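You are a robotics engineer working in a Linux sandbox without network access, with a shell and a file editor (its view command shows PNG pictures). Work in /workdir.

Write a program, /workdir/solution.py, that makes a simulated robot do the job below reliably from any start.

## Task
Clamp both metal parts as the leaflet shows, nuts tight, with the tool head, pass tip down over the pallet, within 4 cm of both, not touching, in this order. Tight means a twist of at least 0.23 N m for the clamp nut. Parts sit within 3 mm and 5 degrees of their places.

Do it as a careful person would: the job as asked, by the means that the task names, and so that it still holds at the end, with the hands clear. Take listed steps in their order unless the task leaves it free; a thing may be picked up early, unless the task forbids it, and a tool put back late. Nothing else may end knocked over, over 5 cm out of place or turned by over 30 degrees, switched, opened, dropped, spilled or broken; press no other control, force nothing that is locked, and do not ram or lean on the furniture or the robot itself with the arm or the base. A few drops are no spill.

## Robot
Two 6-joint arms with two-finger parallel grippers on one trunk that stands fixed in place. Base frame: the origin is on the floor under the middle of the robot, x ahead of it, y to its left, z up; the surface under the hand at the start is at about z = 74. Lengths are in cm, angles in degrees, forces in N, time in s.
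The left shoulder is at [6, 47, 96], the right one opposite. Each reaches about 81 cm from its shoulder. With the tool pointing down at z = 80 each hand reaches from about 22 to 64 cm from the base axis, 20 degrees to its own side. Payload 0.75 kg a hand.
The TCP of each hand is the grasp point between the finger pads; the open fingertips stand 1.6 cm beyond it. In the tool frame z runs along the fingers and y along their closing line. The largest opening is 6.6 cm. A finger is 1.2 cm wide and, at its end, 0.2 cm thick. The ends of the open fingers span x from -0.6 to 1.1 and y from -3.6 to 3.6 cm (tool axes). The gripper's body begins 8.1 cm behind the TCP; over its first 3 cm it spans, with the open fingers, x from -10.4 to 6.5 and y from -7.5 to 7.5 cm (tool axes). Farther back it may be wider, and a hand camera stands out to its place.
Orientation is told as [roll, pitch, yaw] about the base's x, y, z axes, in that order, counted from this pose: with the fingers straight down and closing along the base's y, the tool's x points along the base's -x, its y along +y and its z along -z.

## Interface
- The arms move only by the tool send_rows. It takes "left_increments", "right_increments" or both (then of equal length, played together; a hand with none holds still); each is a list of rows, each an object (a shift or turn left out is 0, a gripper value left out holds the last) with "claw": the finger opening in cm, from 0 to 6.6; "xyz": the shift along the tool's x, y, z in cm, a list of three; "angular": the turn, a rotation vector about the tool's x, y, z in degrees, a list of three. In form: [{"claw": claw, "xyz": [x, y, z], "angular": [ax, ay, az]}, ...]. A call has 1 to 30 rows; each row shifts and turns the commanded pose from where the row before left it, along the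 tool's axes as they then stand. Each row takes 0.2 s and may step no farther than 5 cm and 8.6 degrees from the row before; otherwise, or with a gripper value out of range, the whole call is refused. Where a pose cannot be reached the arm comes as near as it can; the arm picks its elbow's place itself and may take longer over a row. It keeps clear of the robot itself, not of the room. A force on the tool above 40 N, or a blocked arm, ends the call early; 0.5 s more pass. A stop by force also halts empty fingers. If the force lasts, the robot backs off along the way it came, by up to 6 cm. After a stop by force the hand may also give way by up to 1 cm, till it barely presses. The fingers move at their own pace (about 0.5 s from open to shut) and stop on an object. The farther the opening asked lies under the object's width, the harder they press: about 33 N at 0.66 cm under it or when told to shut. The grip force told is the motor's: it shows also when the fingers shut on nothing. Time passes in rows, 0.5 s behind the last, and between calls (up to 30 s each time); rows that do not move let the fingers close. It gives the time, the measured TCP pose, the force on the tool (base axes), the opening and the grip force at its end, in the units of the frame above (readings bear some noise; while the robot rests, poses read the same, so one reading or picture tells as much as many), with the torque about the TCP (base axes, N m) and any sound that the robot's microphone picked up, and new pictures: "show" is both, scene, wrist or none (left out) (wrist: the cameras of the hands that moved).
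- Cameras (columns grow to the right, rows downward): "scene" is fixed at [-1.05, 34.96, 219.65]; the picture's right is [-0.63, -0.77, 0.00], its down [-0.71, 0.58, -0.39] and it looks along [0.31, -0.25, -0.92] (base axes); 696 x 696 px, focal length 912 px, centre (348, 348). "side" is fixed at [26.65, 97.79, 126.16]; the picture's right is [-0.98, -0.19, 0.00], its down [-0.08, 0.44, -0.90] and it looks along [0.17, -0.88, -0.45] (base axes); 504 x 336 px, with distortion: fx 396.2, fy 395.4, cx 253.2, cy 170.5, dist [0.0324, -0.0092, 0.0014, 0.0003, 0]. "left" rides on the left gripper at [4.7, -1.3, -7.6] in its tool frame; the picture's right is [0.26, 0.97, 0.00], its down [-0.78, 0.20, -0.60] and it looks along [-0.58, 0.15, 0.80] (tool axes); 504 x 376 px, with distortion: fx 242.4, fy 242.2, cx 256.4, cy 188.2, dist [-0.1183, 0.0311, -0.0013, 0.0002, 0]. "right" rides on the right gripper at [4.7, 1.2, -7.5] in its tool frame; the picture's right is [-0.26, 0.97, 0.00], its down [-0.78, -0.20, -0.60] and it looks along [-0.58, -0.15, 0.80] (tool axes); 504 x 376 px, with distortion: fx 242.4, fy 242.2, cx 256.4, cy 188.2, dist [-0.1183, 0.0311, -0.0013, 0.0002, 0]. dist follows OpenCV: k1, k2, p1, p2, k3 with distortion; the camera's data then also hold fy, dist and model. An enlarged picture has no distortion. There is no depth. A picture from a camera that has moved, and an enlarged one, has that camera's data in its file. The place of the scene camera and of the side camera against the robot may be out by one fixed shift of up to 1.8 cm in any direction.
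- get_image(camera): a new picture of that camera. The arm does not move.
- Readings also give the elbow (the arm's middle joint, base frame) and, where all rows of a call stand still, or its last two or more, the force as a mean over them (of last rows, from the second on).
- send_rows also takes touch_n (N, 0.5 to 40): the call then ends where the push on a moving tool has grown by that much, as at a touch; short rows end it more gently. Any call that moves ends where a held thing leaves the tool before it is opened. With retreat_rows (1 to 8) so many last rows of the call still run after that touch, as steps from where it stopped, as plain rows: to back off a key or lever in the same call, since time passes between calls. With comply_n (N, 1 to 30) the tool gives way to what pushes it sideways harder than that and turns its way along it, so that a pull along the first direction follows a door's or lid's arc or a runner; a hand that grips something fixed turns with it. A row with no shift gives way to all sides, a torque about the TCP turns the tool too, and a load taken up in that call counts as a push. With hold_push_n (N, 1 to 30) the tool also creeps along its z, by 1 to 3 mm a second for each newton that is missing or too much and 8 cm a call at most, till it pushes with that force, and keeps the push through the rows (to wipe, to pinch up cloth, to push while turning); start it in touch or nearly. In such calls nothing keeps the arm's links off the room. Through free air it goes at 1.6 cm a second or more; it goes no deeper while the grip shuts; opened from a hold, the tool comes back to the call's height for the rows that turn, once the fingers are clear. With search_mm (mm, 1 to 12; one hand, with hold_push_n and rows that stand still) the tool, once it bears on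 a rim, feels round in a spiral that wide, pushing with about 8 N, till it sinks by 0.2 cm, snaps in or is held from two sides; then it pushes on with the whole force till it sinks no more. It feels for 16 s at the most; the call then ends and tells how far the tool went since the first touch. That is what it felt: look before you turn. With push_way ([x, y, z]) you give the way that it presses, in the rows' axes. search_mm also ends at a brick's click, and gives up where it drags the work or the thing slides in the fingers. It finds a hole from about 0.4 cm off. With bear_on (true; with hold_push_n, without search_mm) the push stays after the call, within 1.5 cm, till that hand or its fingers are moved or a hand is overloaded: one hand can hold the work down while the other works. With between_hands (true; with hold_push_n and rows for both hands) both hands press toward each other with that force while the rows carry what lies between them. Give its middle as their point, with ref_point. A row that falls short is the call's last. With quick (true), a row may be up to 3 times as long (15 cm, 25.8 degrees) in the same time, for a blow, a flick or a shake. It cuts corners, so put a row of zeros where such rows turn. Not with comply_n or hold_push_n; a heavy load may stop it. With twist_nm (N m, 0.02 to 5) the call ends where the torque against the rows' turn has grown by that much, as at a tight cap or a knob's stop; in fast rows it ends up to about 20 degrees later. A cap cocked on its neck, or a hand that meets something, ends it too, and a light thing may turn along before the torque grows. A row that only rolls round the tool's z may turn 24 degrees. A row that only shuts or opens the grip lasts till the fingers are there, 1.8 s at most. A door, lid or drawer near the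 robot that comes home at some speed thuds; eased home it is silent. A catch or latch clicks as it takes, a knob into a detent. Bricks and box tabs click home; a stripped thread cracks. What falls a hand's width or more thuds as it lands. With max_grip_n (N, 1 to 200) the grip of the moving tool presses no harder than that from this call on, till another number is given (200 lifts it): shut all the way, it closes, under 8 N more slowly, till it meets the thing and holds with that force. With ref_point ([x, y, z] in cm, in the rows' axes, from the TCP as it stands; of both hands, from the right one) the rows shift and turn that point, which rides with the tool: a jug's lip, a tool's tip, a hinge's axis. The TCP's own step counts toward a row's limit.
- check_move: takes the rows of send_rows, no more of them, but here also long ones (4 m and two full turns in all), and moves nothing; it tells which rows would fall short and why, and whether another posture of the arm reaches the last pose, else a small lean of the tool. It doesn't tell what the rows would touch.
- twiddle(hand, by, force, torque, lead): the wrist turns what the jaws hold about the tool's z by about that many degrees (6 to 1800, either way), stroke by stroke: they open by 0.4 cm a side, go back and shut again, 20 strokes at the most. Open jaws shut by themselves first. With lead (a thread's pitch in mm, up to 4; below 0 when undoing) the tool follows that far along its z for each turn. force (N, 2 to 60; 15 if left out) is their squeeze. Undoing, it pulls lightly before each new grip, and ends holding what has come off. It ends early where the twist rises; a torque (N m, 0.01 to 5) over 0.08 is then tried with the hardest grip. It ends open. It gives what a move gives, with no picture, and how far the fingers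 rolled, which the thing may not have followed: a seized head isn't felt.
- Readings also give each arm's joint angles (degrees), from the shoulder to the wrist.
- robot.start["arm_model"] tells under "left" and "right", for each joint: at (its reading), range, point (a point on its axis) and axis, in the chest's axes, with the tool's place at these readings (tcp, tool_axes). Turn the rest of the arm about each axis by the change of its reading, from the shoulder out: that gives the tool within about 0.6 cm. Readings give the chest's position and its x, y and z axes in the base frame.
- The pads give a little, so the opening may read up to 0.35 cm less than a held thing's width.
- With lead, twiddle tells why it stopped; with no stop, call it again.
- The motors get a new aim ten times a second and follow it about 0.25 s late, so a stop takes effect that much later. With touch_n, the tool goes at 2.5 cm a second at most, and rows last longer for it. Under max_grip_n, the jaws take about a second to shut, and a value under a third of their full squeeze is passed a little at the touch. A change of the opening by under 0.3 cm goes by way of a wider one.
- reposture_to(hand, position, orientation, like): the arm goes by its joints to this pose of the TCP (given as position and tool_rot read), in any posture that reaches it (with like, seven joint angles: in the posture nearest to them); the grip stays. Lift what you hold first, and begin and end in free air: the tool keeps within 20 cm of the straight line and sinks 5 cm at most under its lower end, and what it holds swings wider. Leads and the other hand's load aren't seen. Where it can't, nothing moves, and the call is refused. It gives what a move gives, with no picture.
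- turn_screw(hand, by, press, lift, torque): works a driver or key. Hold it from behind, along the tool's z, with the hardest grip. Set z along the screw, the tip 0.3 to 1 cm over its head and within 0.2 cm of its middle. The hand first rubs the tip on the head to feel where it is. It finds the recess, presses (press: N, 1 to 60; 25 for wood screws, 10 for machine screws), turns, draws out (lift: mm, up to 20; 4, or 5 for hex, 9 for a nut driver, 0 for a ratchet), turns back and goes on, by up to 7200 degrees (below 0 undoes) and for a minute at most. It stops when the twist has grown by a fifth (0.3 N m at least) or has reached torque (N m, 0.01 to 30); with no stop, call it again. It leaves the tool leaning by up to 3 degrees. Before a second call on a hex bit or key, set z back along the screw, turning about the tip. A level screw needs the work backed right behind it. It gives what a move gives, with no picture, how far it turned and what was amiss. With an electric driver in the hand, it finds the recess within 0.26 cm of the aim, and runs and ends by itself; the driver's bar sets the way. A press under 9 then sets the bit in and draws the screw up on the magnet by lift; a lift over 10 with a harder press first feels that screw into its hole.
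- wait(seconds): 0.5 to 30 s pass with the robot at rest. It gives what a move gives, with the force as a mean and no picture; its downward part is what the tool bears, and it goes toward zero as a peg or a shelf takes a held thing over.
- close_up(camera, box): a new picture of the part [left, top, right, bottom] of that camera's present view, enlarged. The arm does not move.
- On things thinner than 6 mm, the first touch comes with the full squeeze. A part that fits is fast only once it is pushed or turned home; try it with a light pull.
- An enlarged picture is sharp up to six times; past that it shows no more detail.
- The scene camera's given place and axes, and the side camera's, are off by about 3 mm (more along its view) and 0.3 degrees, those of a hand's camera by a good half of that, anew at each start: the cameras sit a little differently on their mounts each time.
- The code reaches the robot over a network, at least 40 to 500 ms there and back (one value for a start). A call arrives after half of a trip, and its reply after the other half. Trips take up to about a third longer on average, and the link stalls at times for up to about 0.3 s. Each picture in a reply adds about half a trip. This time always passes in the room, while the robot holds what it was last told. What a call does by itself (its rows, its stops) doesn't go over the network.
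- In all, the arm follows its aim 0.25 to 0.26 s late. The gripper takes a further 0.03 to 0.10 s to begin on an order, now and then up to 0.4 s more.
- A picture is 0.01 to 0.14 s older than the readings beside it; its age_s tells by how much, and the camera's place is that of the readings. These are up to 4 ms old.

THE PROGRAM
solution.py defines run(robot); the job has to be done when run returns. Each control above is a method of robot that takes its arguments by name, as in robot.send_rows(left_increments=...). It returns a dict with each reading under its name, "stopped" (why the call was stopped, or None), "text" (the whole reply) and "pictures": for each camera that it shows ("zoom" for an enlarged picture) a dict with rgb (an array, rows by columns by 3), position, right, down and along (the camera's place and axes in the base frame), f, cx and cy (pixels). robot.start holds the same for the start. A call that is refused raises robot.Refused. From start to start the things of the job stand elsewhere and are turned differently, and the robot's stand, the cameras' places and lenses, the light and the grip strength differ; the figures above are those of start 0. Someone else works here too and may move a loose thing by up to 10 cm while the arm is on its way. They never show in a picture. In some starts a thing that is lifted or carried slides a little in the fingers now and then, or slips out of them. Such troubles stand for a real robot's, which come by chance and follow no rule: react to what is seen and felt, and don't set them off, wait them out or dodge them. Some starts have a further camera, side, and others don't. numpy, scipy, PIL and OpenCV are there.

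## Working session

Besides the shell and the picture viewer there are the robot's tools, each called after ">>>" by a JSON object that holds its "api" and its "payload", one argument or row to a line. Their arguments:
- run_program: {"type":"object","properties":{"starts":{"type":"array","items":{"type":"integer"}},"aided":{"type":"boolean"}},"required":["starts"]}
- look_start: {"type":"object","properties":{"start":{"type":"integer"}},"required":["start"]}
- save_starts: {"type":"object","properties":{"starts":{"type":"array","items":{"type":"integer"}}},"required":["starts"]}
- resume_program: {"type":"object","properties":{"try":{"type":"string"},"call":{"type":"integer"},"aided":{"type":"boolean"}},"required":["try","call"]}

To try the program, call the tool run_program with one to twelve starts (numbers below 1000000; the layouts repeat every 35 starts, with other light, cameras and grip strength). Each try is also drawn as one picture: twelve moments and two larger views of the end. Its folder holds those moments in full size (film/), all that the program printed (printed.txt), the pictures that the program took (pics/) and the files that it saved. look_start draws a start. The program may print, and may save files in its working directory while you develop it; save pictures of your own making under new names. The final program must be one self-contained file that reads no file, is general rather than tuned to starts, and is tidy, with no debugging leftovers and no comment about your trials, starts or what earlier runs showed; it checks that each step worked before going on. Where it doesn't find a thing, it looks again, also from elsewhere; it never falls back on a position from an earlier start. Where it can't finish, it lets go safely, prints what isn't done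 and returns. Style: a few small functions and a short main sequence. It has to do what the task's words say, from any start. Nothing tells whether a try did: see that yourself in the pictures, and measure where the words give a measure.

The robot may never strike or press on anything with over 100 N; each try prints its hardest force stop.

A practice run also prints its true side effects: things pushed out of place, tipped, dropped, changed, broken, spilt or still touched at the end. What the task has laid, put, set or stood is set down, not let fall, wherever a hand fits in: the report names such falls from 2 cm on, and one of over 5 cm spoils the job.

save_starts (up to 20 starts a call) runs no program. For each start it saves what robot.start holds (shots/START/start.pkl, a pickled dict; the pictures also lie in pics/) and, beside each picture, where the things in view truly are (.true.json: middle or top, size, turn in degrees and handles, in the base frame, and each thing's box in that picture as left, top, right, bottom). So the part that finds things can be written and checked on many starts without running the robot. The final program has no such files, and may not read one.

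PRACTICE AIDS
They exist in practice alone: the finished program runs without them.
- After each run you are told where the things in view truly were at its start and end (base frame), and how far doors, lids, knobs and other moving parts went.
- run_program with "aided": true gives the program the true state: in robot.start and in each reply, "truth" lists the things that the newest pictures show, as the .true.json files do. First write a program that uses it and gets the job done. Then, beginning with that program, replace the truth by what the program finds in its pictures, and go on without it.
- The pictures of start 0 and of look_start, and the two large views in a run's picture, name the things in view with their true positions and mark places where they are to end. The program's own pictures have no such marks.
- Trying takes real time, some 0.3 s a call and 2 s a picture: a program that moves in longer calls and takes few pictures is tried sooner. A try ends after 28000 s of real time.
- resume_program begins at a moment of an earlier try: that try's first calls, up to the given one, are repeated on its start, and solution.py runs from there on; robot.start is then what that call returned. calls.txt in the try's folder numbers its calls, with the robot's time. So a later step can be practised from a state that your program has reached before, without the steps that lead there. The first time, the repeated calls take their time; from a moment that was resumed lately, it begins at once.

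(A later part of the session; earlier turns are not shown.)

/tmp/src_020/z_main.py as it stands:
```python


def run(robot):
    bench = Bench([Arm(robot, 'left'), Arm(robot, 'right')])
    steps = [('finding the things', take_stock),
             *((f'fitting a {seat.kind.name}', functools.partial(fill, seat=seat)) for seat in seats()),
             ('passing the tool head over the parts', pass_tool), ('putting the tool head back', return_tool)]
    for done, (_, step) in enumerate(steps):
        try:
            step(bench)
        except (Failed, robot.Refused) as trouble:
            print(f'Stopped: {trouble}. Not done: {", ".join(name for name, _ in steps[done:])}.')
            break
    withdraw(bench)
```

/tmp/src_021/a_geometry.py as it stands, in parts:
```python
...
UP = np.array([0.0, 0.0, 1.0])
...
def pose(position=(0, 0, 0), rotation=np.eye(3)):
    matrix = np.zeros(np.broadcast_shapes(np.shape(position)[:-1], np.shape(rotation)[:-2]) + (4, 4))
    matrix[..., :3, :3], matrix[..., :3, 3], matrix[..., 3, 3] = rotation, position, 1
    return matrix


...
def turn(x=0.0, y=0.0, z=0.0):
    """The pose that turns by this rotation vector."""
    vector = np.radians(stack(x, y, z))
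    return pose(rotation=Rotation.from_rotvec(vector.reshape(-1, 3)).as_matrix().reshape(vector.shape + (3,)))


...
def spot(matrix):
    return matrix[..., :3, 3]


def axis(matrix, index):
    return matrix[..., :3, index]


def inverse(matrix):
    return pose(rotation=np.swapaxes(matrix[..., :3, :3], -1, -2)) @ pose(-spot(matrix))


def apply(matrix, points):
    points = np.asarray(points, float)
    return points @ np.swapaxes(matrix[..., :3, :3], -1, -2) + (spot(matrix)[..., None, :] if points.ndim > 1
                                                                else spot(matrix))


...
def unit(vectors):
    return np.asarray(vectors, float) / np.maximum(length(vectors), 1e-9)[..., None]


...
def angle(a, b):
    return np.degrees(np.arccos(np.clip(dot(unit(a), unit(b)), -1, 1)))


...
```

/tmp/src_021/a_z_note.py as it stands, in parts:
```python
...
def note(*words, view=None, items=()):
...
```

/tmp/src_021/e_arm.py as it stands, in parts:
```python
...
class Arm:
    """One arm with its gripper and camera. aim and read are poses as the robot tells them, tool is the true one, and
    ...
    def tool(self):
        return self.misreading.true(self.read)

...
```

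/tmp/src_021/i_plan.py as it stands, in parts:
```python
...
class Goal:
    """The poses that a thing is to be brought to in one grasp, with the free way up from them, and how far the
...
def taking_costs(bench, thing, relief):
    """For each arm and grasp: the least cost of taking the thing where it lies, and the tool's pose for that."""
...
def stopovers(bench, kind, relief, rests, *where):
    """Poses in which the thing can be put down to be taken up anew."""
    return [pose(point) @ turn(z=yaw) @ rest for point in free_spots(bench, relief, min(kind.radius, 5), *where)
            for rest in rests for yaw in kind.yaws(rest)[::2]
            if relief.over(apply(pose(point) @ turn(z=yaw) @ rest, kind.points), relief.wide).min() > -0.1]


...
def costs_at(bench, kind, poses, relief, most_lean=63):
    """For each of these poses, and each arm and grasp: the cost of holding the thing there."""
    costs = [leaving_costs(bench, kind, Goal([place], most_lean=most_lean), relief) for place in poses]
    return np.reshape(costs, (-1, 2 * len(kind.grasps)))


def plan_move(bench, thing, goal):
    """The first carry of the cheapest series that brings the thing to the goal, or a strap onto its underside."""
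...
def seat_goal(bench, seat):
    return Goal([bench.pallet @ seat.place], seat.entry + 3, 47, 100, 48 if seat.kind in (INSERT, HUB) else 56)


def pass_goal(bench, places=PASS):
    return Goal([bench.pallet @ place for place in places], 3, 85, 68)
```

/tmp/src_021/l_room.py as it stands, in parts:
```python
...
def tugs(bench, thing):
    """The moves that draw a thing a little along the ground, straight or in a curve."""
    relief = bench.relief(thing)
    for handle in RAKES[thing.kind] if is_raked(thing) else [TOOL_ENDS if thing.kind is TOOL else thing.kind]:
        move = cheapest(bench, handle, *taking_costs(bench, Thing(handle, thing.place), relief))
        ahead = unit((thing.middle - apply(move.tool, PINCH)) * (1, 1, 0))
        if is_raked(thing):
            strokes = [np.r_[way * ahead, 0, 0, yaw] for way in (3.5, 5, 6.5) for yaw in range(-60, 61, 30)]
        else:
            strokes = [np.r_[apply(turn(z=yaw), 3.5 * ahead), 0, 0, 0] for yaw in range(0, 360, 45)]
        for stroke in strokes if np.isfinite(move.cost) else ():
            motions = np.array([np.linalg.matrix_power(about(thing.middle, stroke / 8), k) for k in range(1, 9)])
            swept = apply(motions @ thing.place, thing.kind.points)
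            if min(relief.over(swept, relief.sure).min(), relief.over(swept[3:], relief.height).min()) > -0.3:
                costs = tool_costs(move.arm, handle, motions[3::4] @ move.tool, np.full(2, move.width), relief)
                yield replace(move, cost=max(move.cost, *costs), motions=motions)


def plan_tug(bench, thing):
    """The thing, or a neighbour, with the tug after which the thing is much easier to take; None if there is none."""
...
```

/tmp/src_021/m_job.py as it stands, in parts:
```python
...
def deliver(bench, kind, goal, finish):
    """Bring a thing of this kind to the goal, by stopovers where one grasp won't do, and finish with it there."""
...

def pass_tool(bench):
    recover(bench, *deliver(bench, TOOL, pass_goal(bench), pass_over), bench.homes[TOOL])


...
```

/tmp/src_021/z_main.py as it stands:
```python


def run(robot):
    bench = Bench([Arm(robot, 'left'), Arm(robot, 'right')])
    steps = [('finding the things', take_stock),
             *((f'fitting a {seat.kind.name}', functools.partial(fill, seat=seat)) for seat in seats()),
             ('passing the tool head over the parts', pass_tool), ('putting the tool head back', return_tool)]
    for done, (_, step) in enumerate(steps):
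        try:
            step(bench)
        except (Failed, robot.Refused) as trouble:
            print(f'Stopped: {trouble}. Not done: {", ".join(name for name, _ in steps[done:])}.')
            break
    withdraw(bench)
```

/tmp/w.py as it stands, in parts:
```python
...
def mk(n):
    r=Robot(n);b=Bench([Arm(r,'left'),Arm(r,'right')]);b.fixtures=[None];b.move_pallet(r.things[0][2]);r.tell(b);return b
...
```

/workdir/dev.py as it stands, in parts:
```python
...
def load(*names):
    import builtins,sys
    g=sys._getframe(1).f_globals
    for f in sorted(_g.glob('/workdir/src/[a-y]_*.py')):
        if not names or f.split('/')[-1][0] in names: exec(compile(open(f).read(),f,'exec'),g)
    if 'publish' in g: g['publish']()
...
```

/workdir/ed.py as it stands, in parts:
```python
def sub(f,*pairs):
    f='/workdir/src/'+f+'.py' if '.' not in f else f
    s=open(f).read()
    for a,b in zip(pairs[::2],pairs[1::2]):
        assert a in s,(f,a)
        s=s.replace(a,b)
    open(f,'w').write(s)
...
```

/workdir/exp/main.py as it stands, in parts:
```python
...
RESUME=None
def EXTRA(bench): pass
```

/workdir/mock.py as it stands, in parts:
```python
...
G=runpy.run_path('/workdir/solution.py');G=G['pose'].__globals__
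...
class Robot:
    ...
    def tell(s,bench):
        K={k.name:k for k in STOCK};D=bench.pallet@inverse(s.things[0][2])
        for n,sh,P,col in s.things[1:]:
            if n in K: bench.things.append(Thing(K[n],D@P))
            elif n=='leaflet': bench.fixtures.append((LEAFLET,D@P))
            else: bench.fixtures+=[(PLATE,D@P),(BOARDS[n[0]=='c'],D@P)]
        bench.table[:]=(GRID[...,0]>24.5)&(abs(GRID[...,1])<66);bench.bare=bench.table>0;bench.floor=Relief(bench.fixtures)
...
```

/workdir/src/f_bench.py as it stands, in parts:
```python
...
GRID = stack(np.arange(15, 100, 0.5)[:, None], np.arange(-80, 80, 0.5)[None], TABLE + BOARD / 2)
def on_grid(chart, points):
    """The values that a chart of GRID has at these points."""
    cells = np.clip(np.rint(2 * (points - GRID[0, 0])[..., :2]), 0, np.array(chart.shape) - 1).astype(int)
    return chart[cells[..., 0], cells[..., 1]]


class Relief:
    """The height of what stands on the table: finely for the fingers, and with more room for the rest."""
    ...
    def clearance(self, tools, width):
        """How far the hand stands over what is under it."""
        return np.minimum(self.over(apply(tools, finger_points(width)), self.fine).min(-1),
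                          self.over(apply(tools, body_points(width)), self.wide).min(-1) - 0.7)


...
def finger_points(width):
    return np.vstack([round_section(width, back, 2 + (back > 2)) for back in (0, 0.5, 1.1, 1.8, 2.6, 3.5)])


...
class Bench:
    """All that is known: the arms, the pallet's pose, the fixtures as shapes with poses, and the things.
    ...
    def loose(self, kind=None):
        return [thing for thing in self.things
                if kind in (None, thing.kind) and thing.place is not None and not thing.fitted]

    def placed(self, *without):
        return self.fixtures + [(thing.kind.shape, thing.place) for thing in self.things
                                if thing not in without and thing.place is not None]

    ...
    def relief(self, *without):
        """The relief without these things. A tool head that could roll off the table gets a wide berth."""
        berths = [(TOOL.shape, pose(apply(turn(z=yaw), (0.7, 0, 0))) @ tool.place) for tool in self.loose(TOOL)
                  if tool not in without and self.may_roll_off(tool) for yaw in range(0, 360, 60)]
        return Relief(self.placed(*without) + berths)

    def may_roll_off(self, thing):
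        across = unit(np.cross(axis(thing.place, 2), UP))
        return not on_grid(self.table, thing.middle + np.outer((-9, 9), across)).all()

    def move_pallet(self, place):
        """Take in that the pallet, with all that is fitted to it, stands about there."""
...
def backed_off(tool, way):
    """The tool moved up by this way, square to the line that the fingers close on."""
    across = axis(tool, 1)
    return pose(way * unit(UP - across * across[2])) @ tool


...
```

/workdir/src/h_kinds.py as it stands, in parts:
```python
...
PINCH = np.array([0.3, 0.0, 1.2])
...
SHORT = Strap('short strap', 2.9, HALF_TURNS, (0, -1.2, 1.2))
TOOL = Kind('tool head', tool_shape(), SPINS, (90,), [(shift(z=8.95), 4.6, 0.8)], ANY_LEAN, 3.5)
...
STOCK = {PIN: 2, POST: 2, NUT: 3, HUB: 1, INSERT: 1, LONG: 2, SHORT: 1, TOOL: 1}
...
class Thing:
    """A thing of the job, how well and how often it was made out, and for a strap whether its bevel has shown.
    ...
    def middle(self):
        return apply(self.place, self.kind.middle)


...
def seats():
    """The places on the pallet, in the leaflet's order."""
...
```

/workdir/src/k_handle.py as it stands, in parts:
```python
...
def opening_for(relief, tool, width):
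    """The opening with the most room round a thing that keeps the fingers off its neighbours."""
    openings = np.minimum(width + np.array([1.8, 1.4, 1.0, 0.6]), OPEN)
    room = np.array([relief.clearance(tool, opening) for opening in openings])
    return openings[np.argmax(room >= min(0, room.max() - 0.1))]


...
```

```bash
cd /workdir; ls -d runs/*_start5 2>/dev/null; for d in runs/*_start5; do grep -E "PLAN (short|tool)|TROUBLE|TUG|FAILED|HOME" $d/log.txt | cut -c1-130|head -12; done; python3 - <<'E'
from ed import *
sub('src/l_room.py',"""            strokes = [np.r_[apply(turn(z=yaw), 3.5 * ahead), 0, 0, 0] for yaw in range(0, 360, 45)]
""","""            ways = apply(turn(z=np.arange(0, 360, 45)), ahead)
            safe = on_grid(bench.table, thing.middle + 15 * ways) | (thing.kind is not TOOL)
            strokes = [np.r_[3.5 * way, 0, 0, 0] for way in ways[safe > 0]]
""")
E
python3 build.py exp/main.py; cat >> /tmp/w.py <<'E'
b=mk(5);tool=b.loose(TOOL)[0];t=b.loose(SHORT)[0];seat=[s for s in seats() if s.kind is SHORT][0]
for mv in tugs(b,tool):
    p=tool.place;tool.place=mv.motions[-1]@p;m=plan_move(b,t,seat_goal(b,seat));print(round(mv.cost,1),apply(mv.tool,PINCH),angle(axis(mv.tool,2),-UP).round(),tool.middle,round(m.cost,1),apply(m.tool,PINCH),axis(m.tool,2),m.stopover is not None);tool.place=p
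m=plan_move(b,tool,pass_goal(b));print(m.cost,m.stopover is not None and spot(m.stopover),plan_tug(b,tool))
E
python3 - < /tmp/w.py
```

```text
runs/004_start5
runs/007_start5
runs/011_start5
runs/012_start5
runs/013_start5
[284 337s] TROUBLE the fingers missed the heel post
[389 476s] TROUBLE the heel post does not go in
[496 612s] TROUBLE the heel post does not go in
[609 748s] TROUBLE the long strap is not where it was
[665 825s] PLAN short strap [ 30.83 -22.62  75.83] 0.42 6.60 right 22.80 None
[668 835s] TROUBLE the short strap is not where it was
[673 840s] PLAN short strap [ 34.12 -20.92  75.57] 0.56 2.13 right 14.07 None
[675 848s] PLAN short strap [ 34.12 -21.00  75.69] 0.55 2.06 right 20.47 None
[677 851s] PLAN short strap [ 34.12 -20.95  75.74] 0.51 1.44 right 21.27 None
[679 853s] PLAN short strap [ 34.13 -20.93  75.70] 0.52 1.47 right 21.61 None
[681 855s] PLAN short strap [ 34.10 -21.02  75.59] 0.57 2.07 right 20.78 None
[831 1118s] FAILED a nut does not come tight
[490 571s] PLAN short strap [ 30.78 -22.62  75.82] 0.43 7.47 right 25.33 None
[766 1025s] TROUBLE the clamp nut has slid too far in the hand
[788 1056s] TROUBLE the fingers missed the clamp nut
[898 1249s] PLAN tool head [ 30.90 -31.20  76.97] 0.75 4.50 right 39.09 None
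[900 1254s] PLAN tool head [ 29.29 -31.28  77.12] 0.75 5.08 right 45.95 None
[937 1290s] TROUBLE the tool head did not get over a part
[937 1290s] FAILED the tool head lies badly in the hand
2695 lines
5 tool [ 31.  -31.   77.1] [-0.2  1.   0. ]
    short strap [ 30.7 -22.4  75.8] 6.3 [ 29.6 -21.7  75.9] 31 None | 26.3 [ 29.5 -21.7  76.3] 56 None |
    clamp nut [ 35.1 -31.4  76.1] 3.1 [ 35.1 -31.4  76.7] 0 None | 3.1 [ 35.1 -31.4  76.7] 0 None |
0 3.0 right 24 False
60 7.4 right 32 False
120 6.0 left 25 False
180 9.1 left 1 [ 31.6 -11.6  74.6]
240 3.8 left 24 False
300 2.9 right 24 False
1.1 [ 30.2 -27.   76.9] 0.0 [ 30.3 -27.5  77.1] inf [ 30.8 -22.5  75.9] [-0.7  0.4 -0.6] False
8.286436139450279 [ 31.  -11.8  76.3] Nonegrep: runs/004_start5/log.txt: No such file or directory
```

```bash
cd /workdir; cat > /tmp/w2.py <<'E'
import sys,os
os.makedirs('/tmp/pl',exist_ok=True);os.chdir('/tmp/pl');sys.path.insert(0,'/workdir')
src=open('/workdir/mock.py').read().split("if __name__")[0];exec(src)
G['note']=lambda *a,**k:None
np.set_printoptions(precision=2,suppress=True,linewidth=200)
r=Robot(5);b=Bench([Arm(r,'left'),Arm(r,'right')]);b.fixtures=[None];b.move_pallet(r.things[0][2]);r.tell(b)
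tool=b.loose(TOOL)[0];t=b.loose(SHORT)[0];seat=[s for s in seats() if s.kind is SHORT][0]
print(axis(t.place,0),axis(t.place,2),apply(tool.place,(0,0,14.5)))
for w in (0,.15,.3,.45,.6):
    Bench.relief=lambda s,*wo:Relief(s.placed(*wo)+[(TOOL.shape,pose(apply(turn(z=y),(w,0,0)))@tool.place) for y in range(0,360,60) if tool not in wo])
    m=plan_move(b,t,seat_goal(b,seat));op=opening_for(b.relief(t),m.tool,m.width)
    gap=min(TOOL.shape.gap(apply(inverse(tool.place)@backed_off(m.tool,k),finger_points(op))).min() for k in (0,.5,1,1.5,2))
    g=plan_tug(b,t)
    print(w,round(m.cost,1),apply(m.tool,PINCH),axis(m.tool,2),m.stopover is not None,'open',op,m.width,'gap',round(gap,2),g and (g[0].kind.name,g[1].cost))
m=plan_move(b,tool,pass_goal(b));print(m.cost,axis(m.tool,2),b.relief(tool).clearance(m.tool,5.2),b.relief(tool).clearance(m.tool,6.4))
E
python3 - < /tmp/w2.py; python3 - <<'E'
import json,glob,os,cv2,numpy as np
run='/workdir/runs/023_start40'
calls=[l.split()[0] for l in open(run+'/calls.txt') if 'close_up' in l]
fs=dict(zip(map(int,calls),sorted(glob.glob(run+'/pics/*_zoom.json'),key=lambda f:int(os.path.basename(f).split('_')[0]))))
ns=[n for n in fs if 470<n<500][:8];print(ns)
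ims=[cv2.resize(cv2.imread(fs[n][:-4]+'png'),(378,282)) for n in ns];ims+=[ims[0]*0]*(8-len(ims))
cv2.imwrite('/tmp/a.png',np.vstack([np.hstack(ims[:4]),np.hstack(ims[4:])]))
E
sed -n 476,486p runs/023_start40/calls.txt | tr '\n' ';'
```

```text
[-0.85  0.53  0.  ] [0. 0. 1.] [ 29.62 -23.88  77.1 ]
0 6.3 [ 29.62 -21.72  75.93] [ 0.35 -0.38 -0.86] False open 3.0 2.4 gap 0.44 None
0.15 7.9 [ 29.58 -21.7   76.32] [ 0.35 -0.38 -0.86] False open 3.0 2.4 gap 0.47 None
0.3 10.7 [ 29.58 -21.7   76.32] [ 0.26 -0.49 -0.83] False open 3.0 2.4 gap 0.63 None
0.45 20.3 [ 29.59 -21.71  75.91] [ 0.33 -0.69 -0.65] True open 3.4 2.4 gap 0.72 None
0.6 26.3 [ 29.51 -21.66  76.25] [ 0.4  -0.73 -0.56] True open 3.0 2.4 gap 0.93 None
8.286436139450279 [-0.  0. -1.] 1.4999969482421847 1.4999969482421847
[471, 472, 473, 474, 477, 479, 485, 487]
476 628.7 s send_rows;477 628.8 s close_up;478 632.1 s send_rows;479 632.2 s close_up;480 634.1 s send_rows;481 635.1 s send_rows;482 636.2 s send_rows;483 637.6 s send_rows;484 639.7 s send_rows;485 639.8 s close_up;486 646.6 s send_rows;
```

View /tmp/a.png

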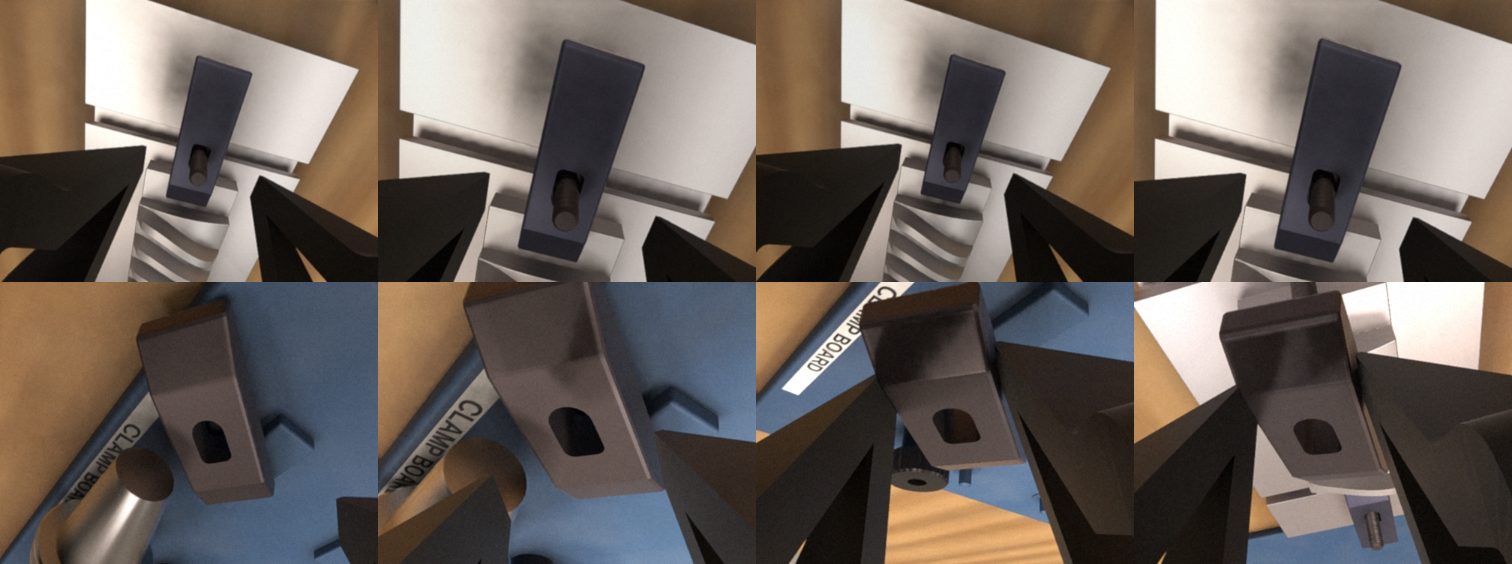

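```bash
cd /workdir; cp /tmp/src_021/f_bench.py /tmp/src_021/l_room.py src/; sed -n 62,141p src/i_plan.py
```

```text
    return costs.min(1), tools[np.arange(len(costs)) % len(tools), costs.argmin(1)]


def free_spots(bench, relief, radius, middle=(38, 0), count=10):
    """Roomy spots on the table or on a board, first those near the middle."""
    cells = np.stack(np.meshgrid(*map(np.arange, relief.CELLS), indexing='ij'), -1)
    points = np.dstack([relief.CORNER + relief.STEP * cells, relief.height])
    bare = on_grid(cv2.morphologyEx(bench.bare.astype(np.uint8), cv2.MORPH_CLOSE, np.ones((7, 7))) & bench.table, points)
    flats = (bare & (np.abs(relief.height - level) < 0.2) for level in (TABLE, TABLE + BOARD))
    room = sum(cv2.distanceTransform(flat, cv2.DIST_L2, 5) for flat in flats)[::2, ::2].ravel() * relief.STEP
    points = points[::2, ::2].reshape(-1, 3)
    worth = np.minimum(room - radius, 3) - length((points[:, :2] - middle) * (0.12, 0.2))
    worth[(room < radius + 0.8) | (points[:, 0] > 64) | (np.abs(points[:, 1]) > 60)] = -np.inf
    spots = []
    while len(spots) < count and np.isfinite(worth.max()):
        spots.append(points[worth.argmax()])
        worth[length(points - spots[-1]) < 3.5 + len(spots)] = -np.inf
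    return spots


def stopovers(bench, kind, relief, rests, *where):
    """Poses in which the thing can be put down to be taken up anew."""
    return [pose(point) @ turn(z=yaw) @ rest for point in free_spots(bench, relief, min(kind.radius, 5), *where)
            for rest in rests for yaw in kind.yaws(rest)[::2]
            if relief.over(apply(pose(point) @ turn(z=yaw) @ rest, kind.points), relief.wide).min() > -0.1]


@dataclass
class Move:
    """One move of a thing: the arm, the tool's pose for taking, and the width that it grips.

    It ends at the goal, unless it has a stopover, or motions by which the thing is only drawn along the ground.
    """
    cost: float
    arm: Arm
    tool: np.ndarray
    width: float
    stopover: np.ndarray = None
    motions: np.ndarray = None


def cheapest(bench, kind, costs, tools, targets=None):
    """The best of the moves that are listed for each arm and grasp."""
    best = costs.argmin()
    arm, grasp = divmod(best, len(kind.grasps))
    return Move(costs[best], bench.arms[arm], tools[best], kind.widths[grasp], targets and targets[best])


def costs_at(bench, kind, poses, relief, most_lean=63):
    """For each of these poses, and each arm and grasp: the cost of holding the thing there."""
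    costs = [leaving_costs(bench, kind, Goal([place], most_lean=most_lean), relief) for place in poses]
    return np.reshape(costs, (-1, 2 * len(kind.grasps)))


def plan_move(bench, thing, goal):
    """The first carry of the cheapest series that brings the thing to the goal, or a strap onto its underside."""
    kind, relief = thing.kind, bench.relief(thing)
    thing.place = shift(z=bench.relief(*bench.loose()).settling(apply(thing.place, kind.points))) @ thing.place
    taking, tools = taking_costs(bench, thing, relief)
    upright = (thing.place @ kind.symmetries)[:, 2, 2].max() > 0.8
    onward, targets = leaving_costs(bench, kind, goal, relief), [None] * len(taking)
    rests = kind.rests[:1] if upright else kind.rests
    tips = stopovers(bench, kind, relief, kind.tips(thing.place)) if isinstance(kind, Strap) and not upright else []
    if tips:
        costs = costs_at(bench, kind, tips, relief, 72)
        onward, targets, rests = costs.min(0), [tips[k] for k in costs.argmin(0)], kind.odd_rests
    if (taking + onward).min() > MOVE_COST + taking.min() + onward.min():
        poses = stopovers(bench, kind, relief, rests)
        costs = costs_at(bench, kind, poses, relief)
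        for _ in range(3 if poses else 0):
            via = costs + (costs + np.tile(kind.costs[:, 0], 2) + onward).min(1)[:, None] + MOVE_COST
            targets = [poses[k] if better else old
                       for k, better, old in zip(via.argmin(0), via.min(0) < onward, targets)]
            onward = np.minimum(onward, via.min(0))
    return cheapest(bench, kind, taking + onward, tools, targets)


def seat_goal(bench, seat):
    return Goal([bench.pallet @ seat.place], seat.entry + 3, 47, 100, 48 if seat.kind in (INSERT, HUB) else 56)
```

```bash
cd /workdir; grep -H "HOME" runs/01[4-8]*/log.txt | awk '$NF=="inf" || $NF>35' | cut -c1-140; for d in runs/01[1-8]*; do if grep -q "TIP" $d/log.txt 2>/dev/null && ! grep -q HOME $d/log.txt; then echo $d $(grep -E " down \[" $d/log.txt | tail -1 | cut -c1-20) $(grep "PLAN tool" $d/log.txt | sed -n '1p;$p' | cut -c1-100); fi; done | head -12; grep -h "TUG.*tool" runs/0*/log.txt | head -5
```

```text
runs/016_start20/log.txt:[1095 1628s] HOME [-22.04   4.72   0.42] 161.48
runs/016_start23/log.txt:[1050 1564s] HOME [-10.22   2.19  -0.24] 125.74
runs/016_start29/log.txt:[1358 2113s] HOME [-10.96  16.30  -2.40] 54.34
runs/016_start30/log.txt:[1007 1579s] HOME [-17.85  34.62  -0.32] 149.92
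runs/016_start31/log.txt:[1306 1783s] HOME [ 0.90 39.72 -2.55] 92.60
runs/014_start11 [1442 2566s] down [ [884 1482s] PLAN tool head [ 54.67 -10.43 76.06] 0.95 4.11 right 27.81 None [1382 2418s] PLAN tool head [27.93 10.97 76.30] 0.95 7.23 right 37.96 None
runs/014_start14 [639 896s] down [ 0. [990 1664s] PLAN tool head [ 50.50 -14.06 76.88] 1.04 8.02 right 15.99 None [994 1675s] PLAN tool head [ 49.83 -11.07 76.13] 0.92 33.91 right 24.65 None
[985 1662s] TUG 1.14 tool head 1.73 [-1.07 -3.33  0.00] [0.00 0.00 0.00]
[1385 2489s] TUG 0.81 tool head 1.38 [-3.43 -0.70  0.00] [0.00 0.00 0.00]
```

```bash
cd /workdir; python3 - <<'E'
from ed import *
sub('src/m_job.py','''def pass_tool(bench):''','''def may_roll_off(bench, place):
    """Whether the tool head, lying in this pose, has only a short way to roll to the table's edge."""
    across = unit(np.cross(axis(place, 2), UP))
    return not on_grid(bench.table, apply(place, TOOL.middle) + np.outer((-8, 8), across)).all()


def secure_tool(bench):
    """Give a tool head that a nudge could roll off the table a safer home, before the parts beside it are taken."""
    for tool in [tool for tool in bench.loose(TOOL) if may_roll_off(bench, tool.place)]:
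        relief = bench.relief(tool)
        places = [place for place in stopovers(bench, TOOL, relief, TOOL.rests, (42, tool.middle[1]), 14)
                  if not may_roll_off(bench, place)]
        costs = (costs_at(bench, TOOL, places, relief) + taking_costs(bench, tool, relief)[0]).min(1)
        note('SECURE', tool.middle, len(places), costs.min(initial=np.inf))
        if costs.min(initial=np.inf) < 12:
            home = bench.homes[TOOL] = places[costs.argmin()]
            deliver(bench, TOOL, Goal([home]), functools.partial(put_down, place=home))


def pass_tool(bench):''')
sub('src/z_main.py',"""    steps = [('finding the things', take_stock),
""","""    steps = [('finding the things', take_stock), ('securing the tool head', secure_tool),
""")
sub('exp/main.py',"def EXTRA(bench): pass","def EXTRA(bench): secure_tool(bench)")
E
python3 build.py exp/main.py; cat > /tmp/w3.py <<'E'
import sys,os
os.makedirs('/tmp/pl',exist_ok=True);os.chdir('/tmp/pl');sys.path.insert(0,'/workdir')
src=open('/workdir/mock.py').read().split("if __name__")[0];exec(src)
G['note']=lambda *a,**k:print(*a)
G['deliver']=lambda b,k,g,f:print('to',apply(g.places[0],TOOL.middle),axis(g.places[0],2),plan_move(b,b.loose(TOOL)[0],g).cost,plan_move(b,b.loose(TOOL)[0],g).stopover,'pass',plan_move(b,Thing(TOOL,g.places[0]),pass_goal(b)).cost)
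np.set_printoptions(precision=1,suppress=True,linewidth=200)
for n in range(32):
    r=Robot(n);b=Bench([Arm(r,'left'),Arm(r,'right')]);b.fixtures=[None];b.move_pallet(r.things[0][2]);r.tell(b);secure_tool(b)
import pickle,glob
class D:pass
for run in sorted(glob.glob('/workdir/runs/020_*')+glob.glob('/workdir/runs/018_*')):
    import types;m=types.ModuleType('sol');m.__dict__.update(G);sys.modules['sol']=m
    try:
        b=pickle.load(open(sorted(glob.glob(run+'/state/*.pkl'))[0],'rb'))
        t=[t for t in b.things if t['kind']==list(STOCK).index(TOOL)]
        xs=GRID[:,0,0][b.table[:,100]>0];ys=GRID[0,:,1][b.table[60]>0]
        print(run[-11:],xs.min(),xs.max(),ys.min(),ys.max(),[(apply(k['place'],TOOL.middle),may_roll_off(b,k['place'])) for k in t])
    except Exception as e: print(run,e)
E
python3 - < /tmp/w3.py; (QUICK=1 timeout 170 python3 mock.py 5; grep -E "SECURE|PLAN|TROUBLE|FAILED|HOME|TIP|Error" /tmp/mock5/log.txt | cut -c1-140)
```

```text
2705 lines
SECURE [ 31.  -31.   77.1] 128 0.1110635808244624
to [ 53.  -45.5  76.3] [1. 0. 0.] 0.1110635808244624 None pass 8.181223207814313
018_start32 19.5 98.5 -74.0 74.0 [(array([ 53.3, -34.1,  76.1]), False)]
018_start33 19.5 98.5 -63.5 79.5 [(array([ 46.3, -11.9,  76.2]), False)]
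018_start34 22.5 98.0 -80.0 69.0 [(array([ 38.3, -35.3,  76.6]), False)]
018_start39 24.0 98.5 -69.0 79.5 [(array([55.8,  3.9, 75.9]), False)]
018_start41 23.0 99.5 -80.0 64.5 [(array([ 55.3, -45.3,  77.1]), False)]
018_start55 23.5 98.0 -69.5 79.5 [(array([ 49.6, -23.2,  76.8]), False)]
018_start57 24.0 98.0 -68.5 78.5 [(array([ 54.6, -28.8,  77.2]), False)]
018_start59 24.0 98.5 -79.0 69.5 [(array([34.1, -9.6, 75.9]), False)]
018_start61 28.5 98.0 -74.0 74.0 [(array([ 59.7, -34.6,  77.1]), False)]
018_start62 24.0 99.5 -80.0 69.0 [(array([ 63.8, -42. ,  75.9]), False)]
018_start63 24.0 98.0 -69.5 79.5 [(array([ 72. , -29.3,  75.9]), False)]
018_start64 24.0 98.5 -69.0 79.5 [(array([ 48.8, -23.3,  76.9]), False)]
020_start35 24.5 98.5 -68.5 79.5 [(array([ 69.4, -33.8,  76. ]), False)]
020_start36 24.0 98.0 -73.5 74.0 [(array([ 39.4, -24.7,  77. ]), False)]
020_start37 19.5 98.5 -63.0 79.5 [(array([ 37.1, -41.7,  76. ]), False)]
020_start38 24.0 99.5 -80.0 64.0 [(array([ 59.1, -27.8,  75.9]), False)]
020_start42 24.0 98.5 -80.0 70.0 [(array([ 61.5, -11.5,  76.1]), False)]
020_start43 24.0 98.0 -74.5 74.0 [(array([ 53. , -22.3,  76.4]), False)]
020_start46 22.5 98.0 -70.0 79.5 [(array([ 54.7, -10.3,  75.7]), False)]
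020_start48 32.0 82.0 -46.5 74.0 []
020_start51 23.5 98.5 -69.0 79.5 [(array([ 48.1, -32. ,  77.2]), False)]
020_start69 22.5 98.5 -80.0 69.0 [(array([ 38.3, -35.3,  76.6]), False)]
020_start94 24.0 98.5 -79.0 69.5 [(array([34.1, -9.6, 75.8]), False)]
020_start96 28.5 98.5 -74.0 74.0 [(array([ 59.7, -34.5,  77. ]), False)]
A clamp nut is down and tight, with 0.40 N m.
A clamp nut is down and tight, with 0.40 N m.
A clamp nut is down and tight, with 0.40 N m.
The tip has passed 1.6 cm over a part.
The tip has passed 1.6 cm over a part.
time 1366 [('dowel p', -2.8, -0.0, 1.6), ('dowel p', -8.8, -0.0, 1.6), ('tread i', -6.0, 0.0, 3.0), ('hub bla', 7.8, -0.1, 3.0), ('heel po', -16.7, -0.0, 1.8), ('heel po', 16.7, -0.0, 1.8), ('long st', 13.7, 0.0, 4.5), ('long st', -13.7, 0.0, 4.5), ('short s', 2.1, -0.1, 4.7), ('clamp n', -13.6, 0.1, 5.6), ('clamp n', 2.2, 0.0, 5.6), ('clamp n', 13.7, 0.1, 5.6), ('tool he', 50.4, 2.3, 2.3)]
[27 51s] SECURE [ 30.93 -31.06  77.10] 128 0.11
[27 51s] PLAN tool head [ 30.93 -31.06  77.10] 1.00 0.11 right 0.00 None
[51 80s] PLAN dowel pin [54.29 22.57 75.30] 1.00 0.02 left 0.00 None
[86 116s] PLAN dowel pin [42.81 48.28 75.30] 1.00 0.04 left 0.00 None
[124 155s] PLAN tread insert [41.60 32.18 76.65] 1.00 0.15 left 0.00 None
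[159 193s] PLAN hub blank [59.81 49.96 76.65] 1.00 1.55 left 22.50 None
[195 236s] PLAN heel post [32.80 41.19 76.06] 1.00 0.10 left 0.00 None
[230 274s] PLAN heel post [49.69 25.33 75.10] 1.00 8.42 left 45.00 [27.00  0.00 74.00]
[255 306s] PLAN heel post [27.01  0.25 75.28] 1.00 0.13 right 4.79 None
[292 351s] PLAN long strap [ 47.65 -21.63  75.80] 1.00 3.27 right 0.00 [31.00 -0.60 74.00]
[314 380s] PLAN long strap [30.98 -0.04 74.66] 1.00 0.14 left 1.00 None
[354 425s] PLAN short strap [ 30.65 -22.51  75.80] 1.00 1.71 right 22.50 None
[393 471s] PLAN long strap [ 54.26 -12.03  74.60] 1.00 2.66 right 7.50 None
[438 547s] PLAN clamp nut [ 35.04 -31.51  76.08] 1.00 3.02 right 0.00 [32.00  0.00 74.00]
[461 576s] PLAN clamp nut [32.03 -0.02 75.28] 1.00 0.01 left 0.53 None
[571 760s] PLAN clamp nut [ 59.65 -18.04  75.28] 1.00 1.85 right 22.50 None
[686 973s] PLAN clamp nut [ 34.26 -11.91  75.32] 1.00 17.02 right 52.50 [ 32.64 -11.10  75.39]
[711 1012s] PLAN clamp nut [ 31.80 -10.23  75.41] 1.00 5.46 right 46.65 None
[822 1197s] PLAN tool head [ 52.99 -45.49  76.27] 1.00 8.25 right 0.46 [ 31.00 -11.80  76.30]
[847 1239s] PLAN tool head [31.00 -4.49 76.26] 1.00 5.13 left 29.41 None
[871 1274s] TIP [ 0.01 -0.02  0.20] 0.43
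[883 1287s] TIP [ 0.05 -0.01  0.18] 0.24
[898 1307s] HOME [-14.72  33.98   0.21] 90.84 0.05
[898 1307s] PLAN tool head [30.87 -4.23 76.34] 1.00 0.05 right 1.33 None
```

```bash
cd /workdir; python3 strip.py; wc -l solution.py; grep -n "note(" solution.py | head; awk 'length>130' solution.py | wc -l; python3 -c "import ast;ast.parse(open('solution.py').read())"; cp solution.py /tmp/solution_024.py; diff <(cat /tmp/solution_021.py) solution.py
```

```text
2559 lines; long: []
unused run
unused arg rests_after fallen
2559 solution.py
0
2121a2122,2135
> def sight_leaning(bench, arm, thing, seat):
>     """Fit a round thing that has toppled, and leans in the mouth of its hole."""
>     mouth = bench.pallet @ shift(*spot(seat.place)[:2], DECK)
>     view = look_at(bench, arm, thing, 1.5)
>     slides = shift(*np.mgrid[-0.9:0.2:0.1, -0.2:0.3:0.1, -0.1:0.4:0.2].reshape(3, -1))
>     ways, fits = [mouth @ turn(z=yaw) for yaw in range(0, 360, 8)], []
>     for tilt in range(20, 81, 10):
>         starts = [best_move(thing.kind.shape, way @ turn(y=tilt), view, way @ slides @ inverse(way)) for way in ways]
>         fits += [fit(thing.kind.shape, place, [view], [0.15, 0.15, 0.1, 4, 4, 4], spot(mouth))
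>                  for _, place in sorted(starts, key=lambda start: -start[0])[:3]]
>     found = max(fits, key=lambda found: found.support)
>     return found
> 
> 
2132a2147,2148
>     if thing.kind in (PIN, POST):
>         found = max(found, sight_leaning(bench, arm, thing, seat), key=lambda found: found.support)
2480a2497,2514
> def may_roll_off(bench, place):
>     """Whether the tool head, lying in this pose, has only a short way to roll to the table's edge."""
>     across = unit(np.cross(axis(place, 2), UP))
>     return not on_grid(bench.table, apply(place, TOOL.middle) + np.outer((-8, 8), across)).all()
> 
> 
> def secure_tool(bench):
>     """Give a tool head that a nudge could roll off the table a safer home, before the parts beside it are taken."""
>     for tool in [tool for tool in bench.loose(TOOL) if may_roll_off(bench, tool.place)]:
>         relief = bench.relief(tool)
>         places = [place for place in stopovers(bench, TOOL, relief, TOOL.rests, (42, tool.middle[1]), 14)
>                   if not may_roll_off(bench, place)]
>         costs = (costs_at(bench, TOOL, places, relief) + taking_costs(bench, tool, relief)[0]).min(1)
>         if costs.min(initial=np.inf) < 12:
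>             home = bench.homes[TOOL] = places[costs.argmin()]
>             deliver(bench, TOOL, Goal([home]), functools.partial(put_down, place=home))
> 
> 
2516c2550
<     steps = [('finding the things', take_stock),
---
>     steps = [('finding the things', take_stock), ('securing the tool head', secure_tool),
```

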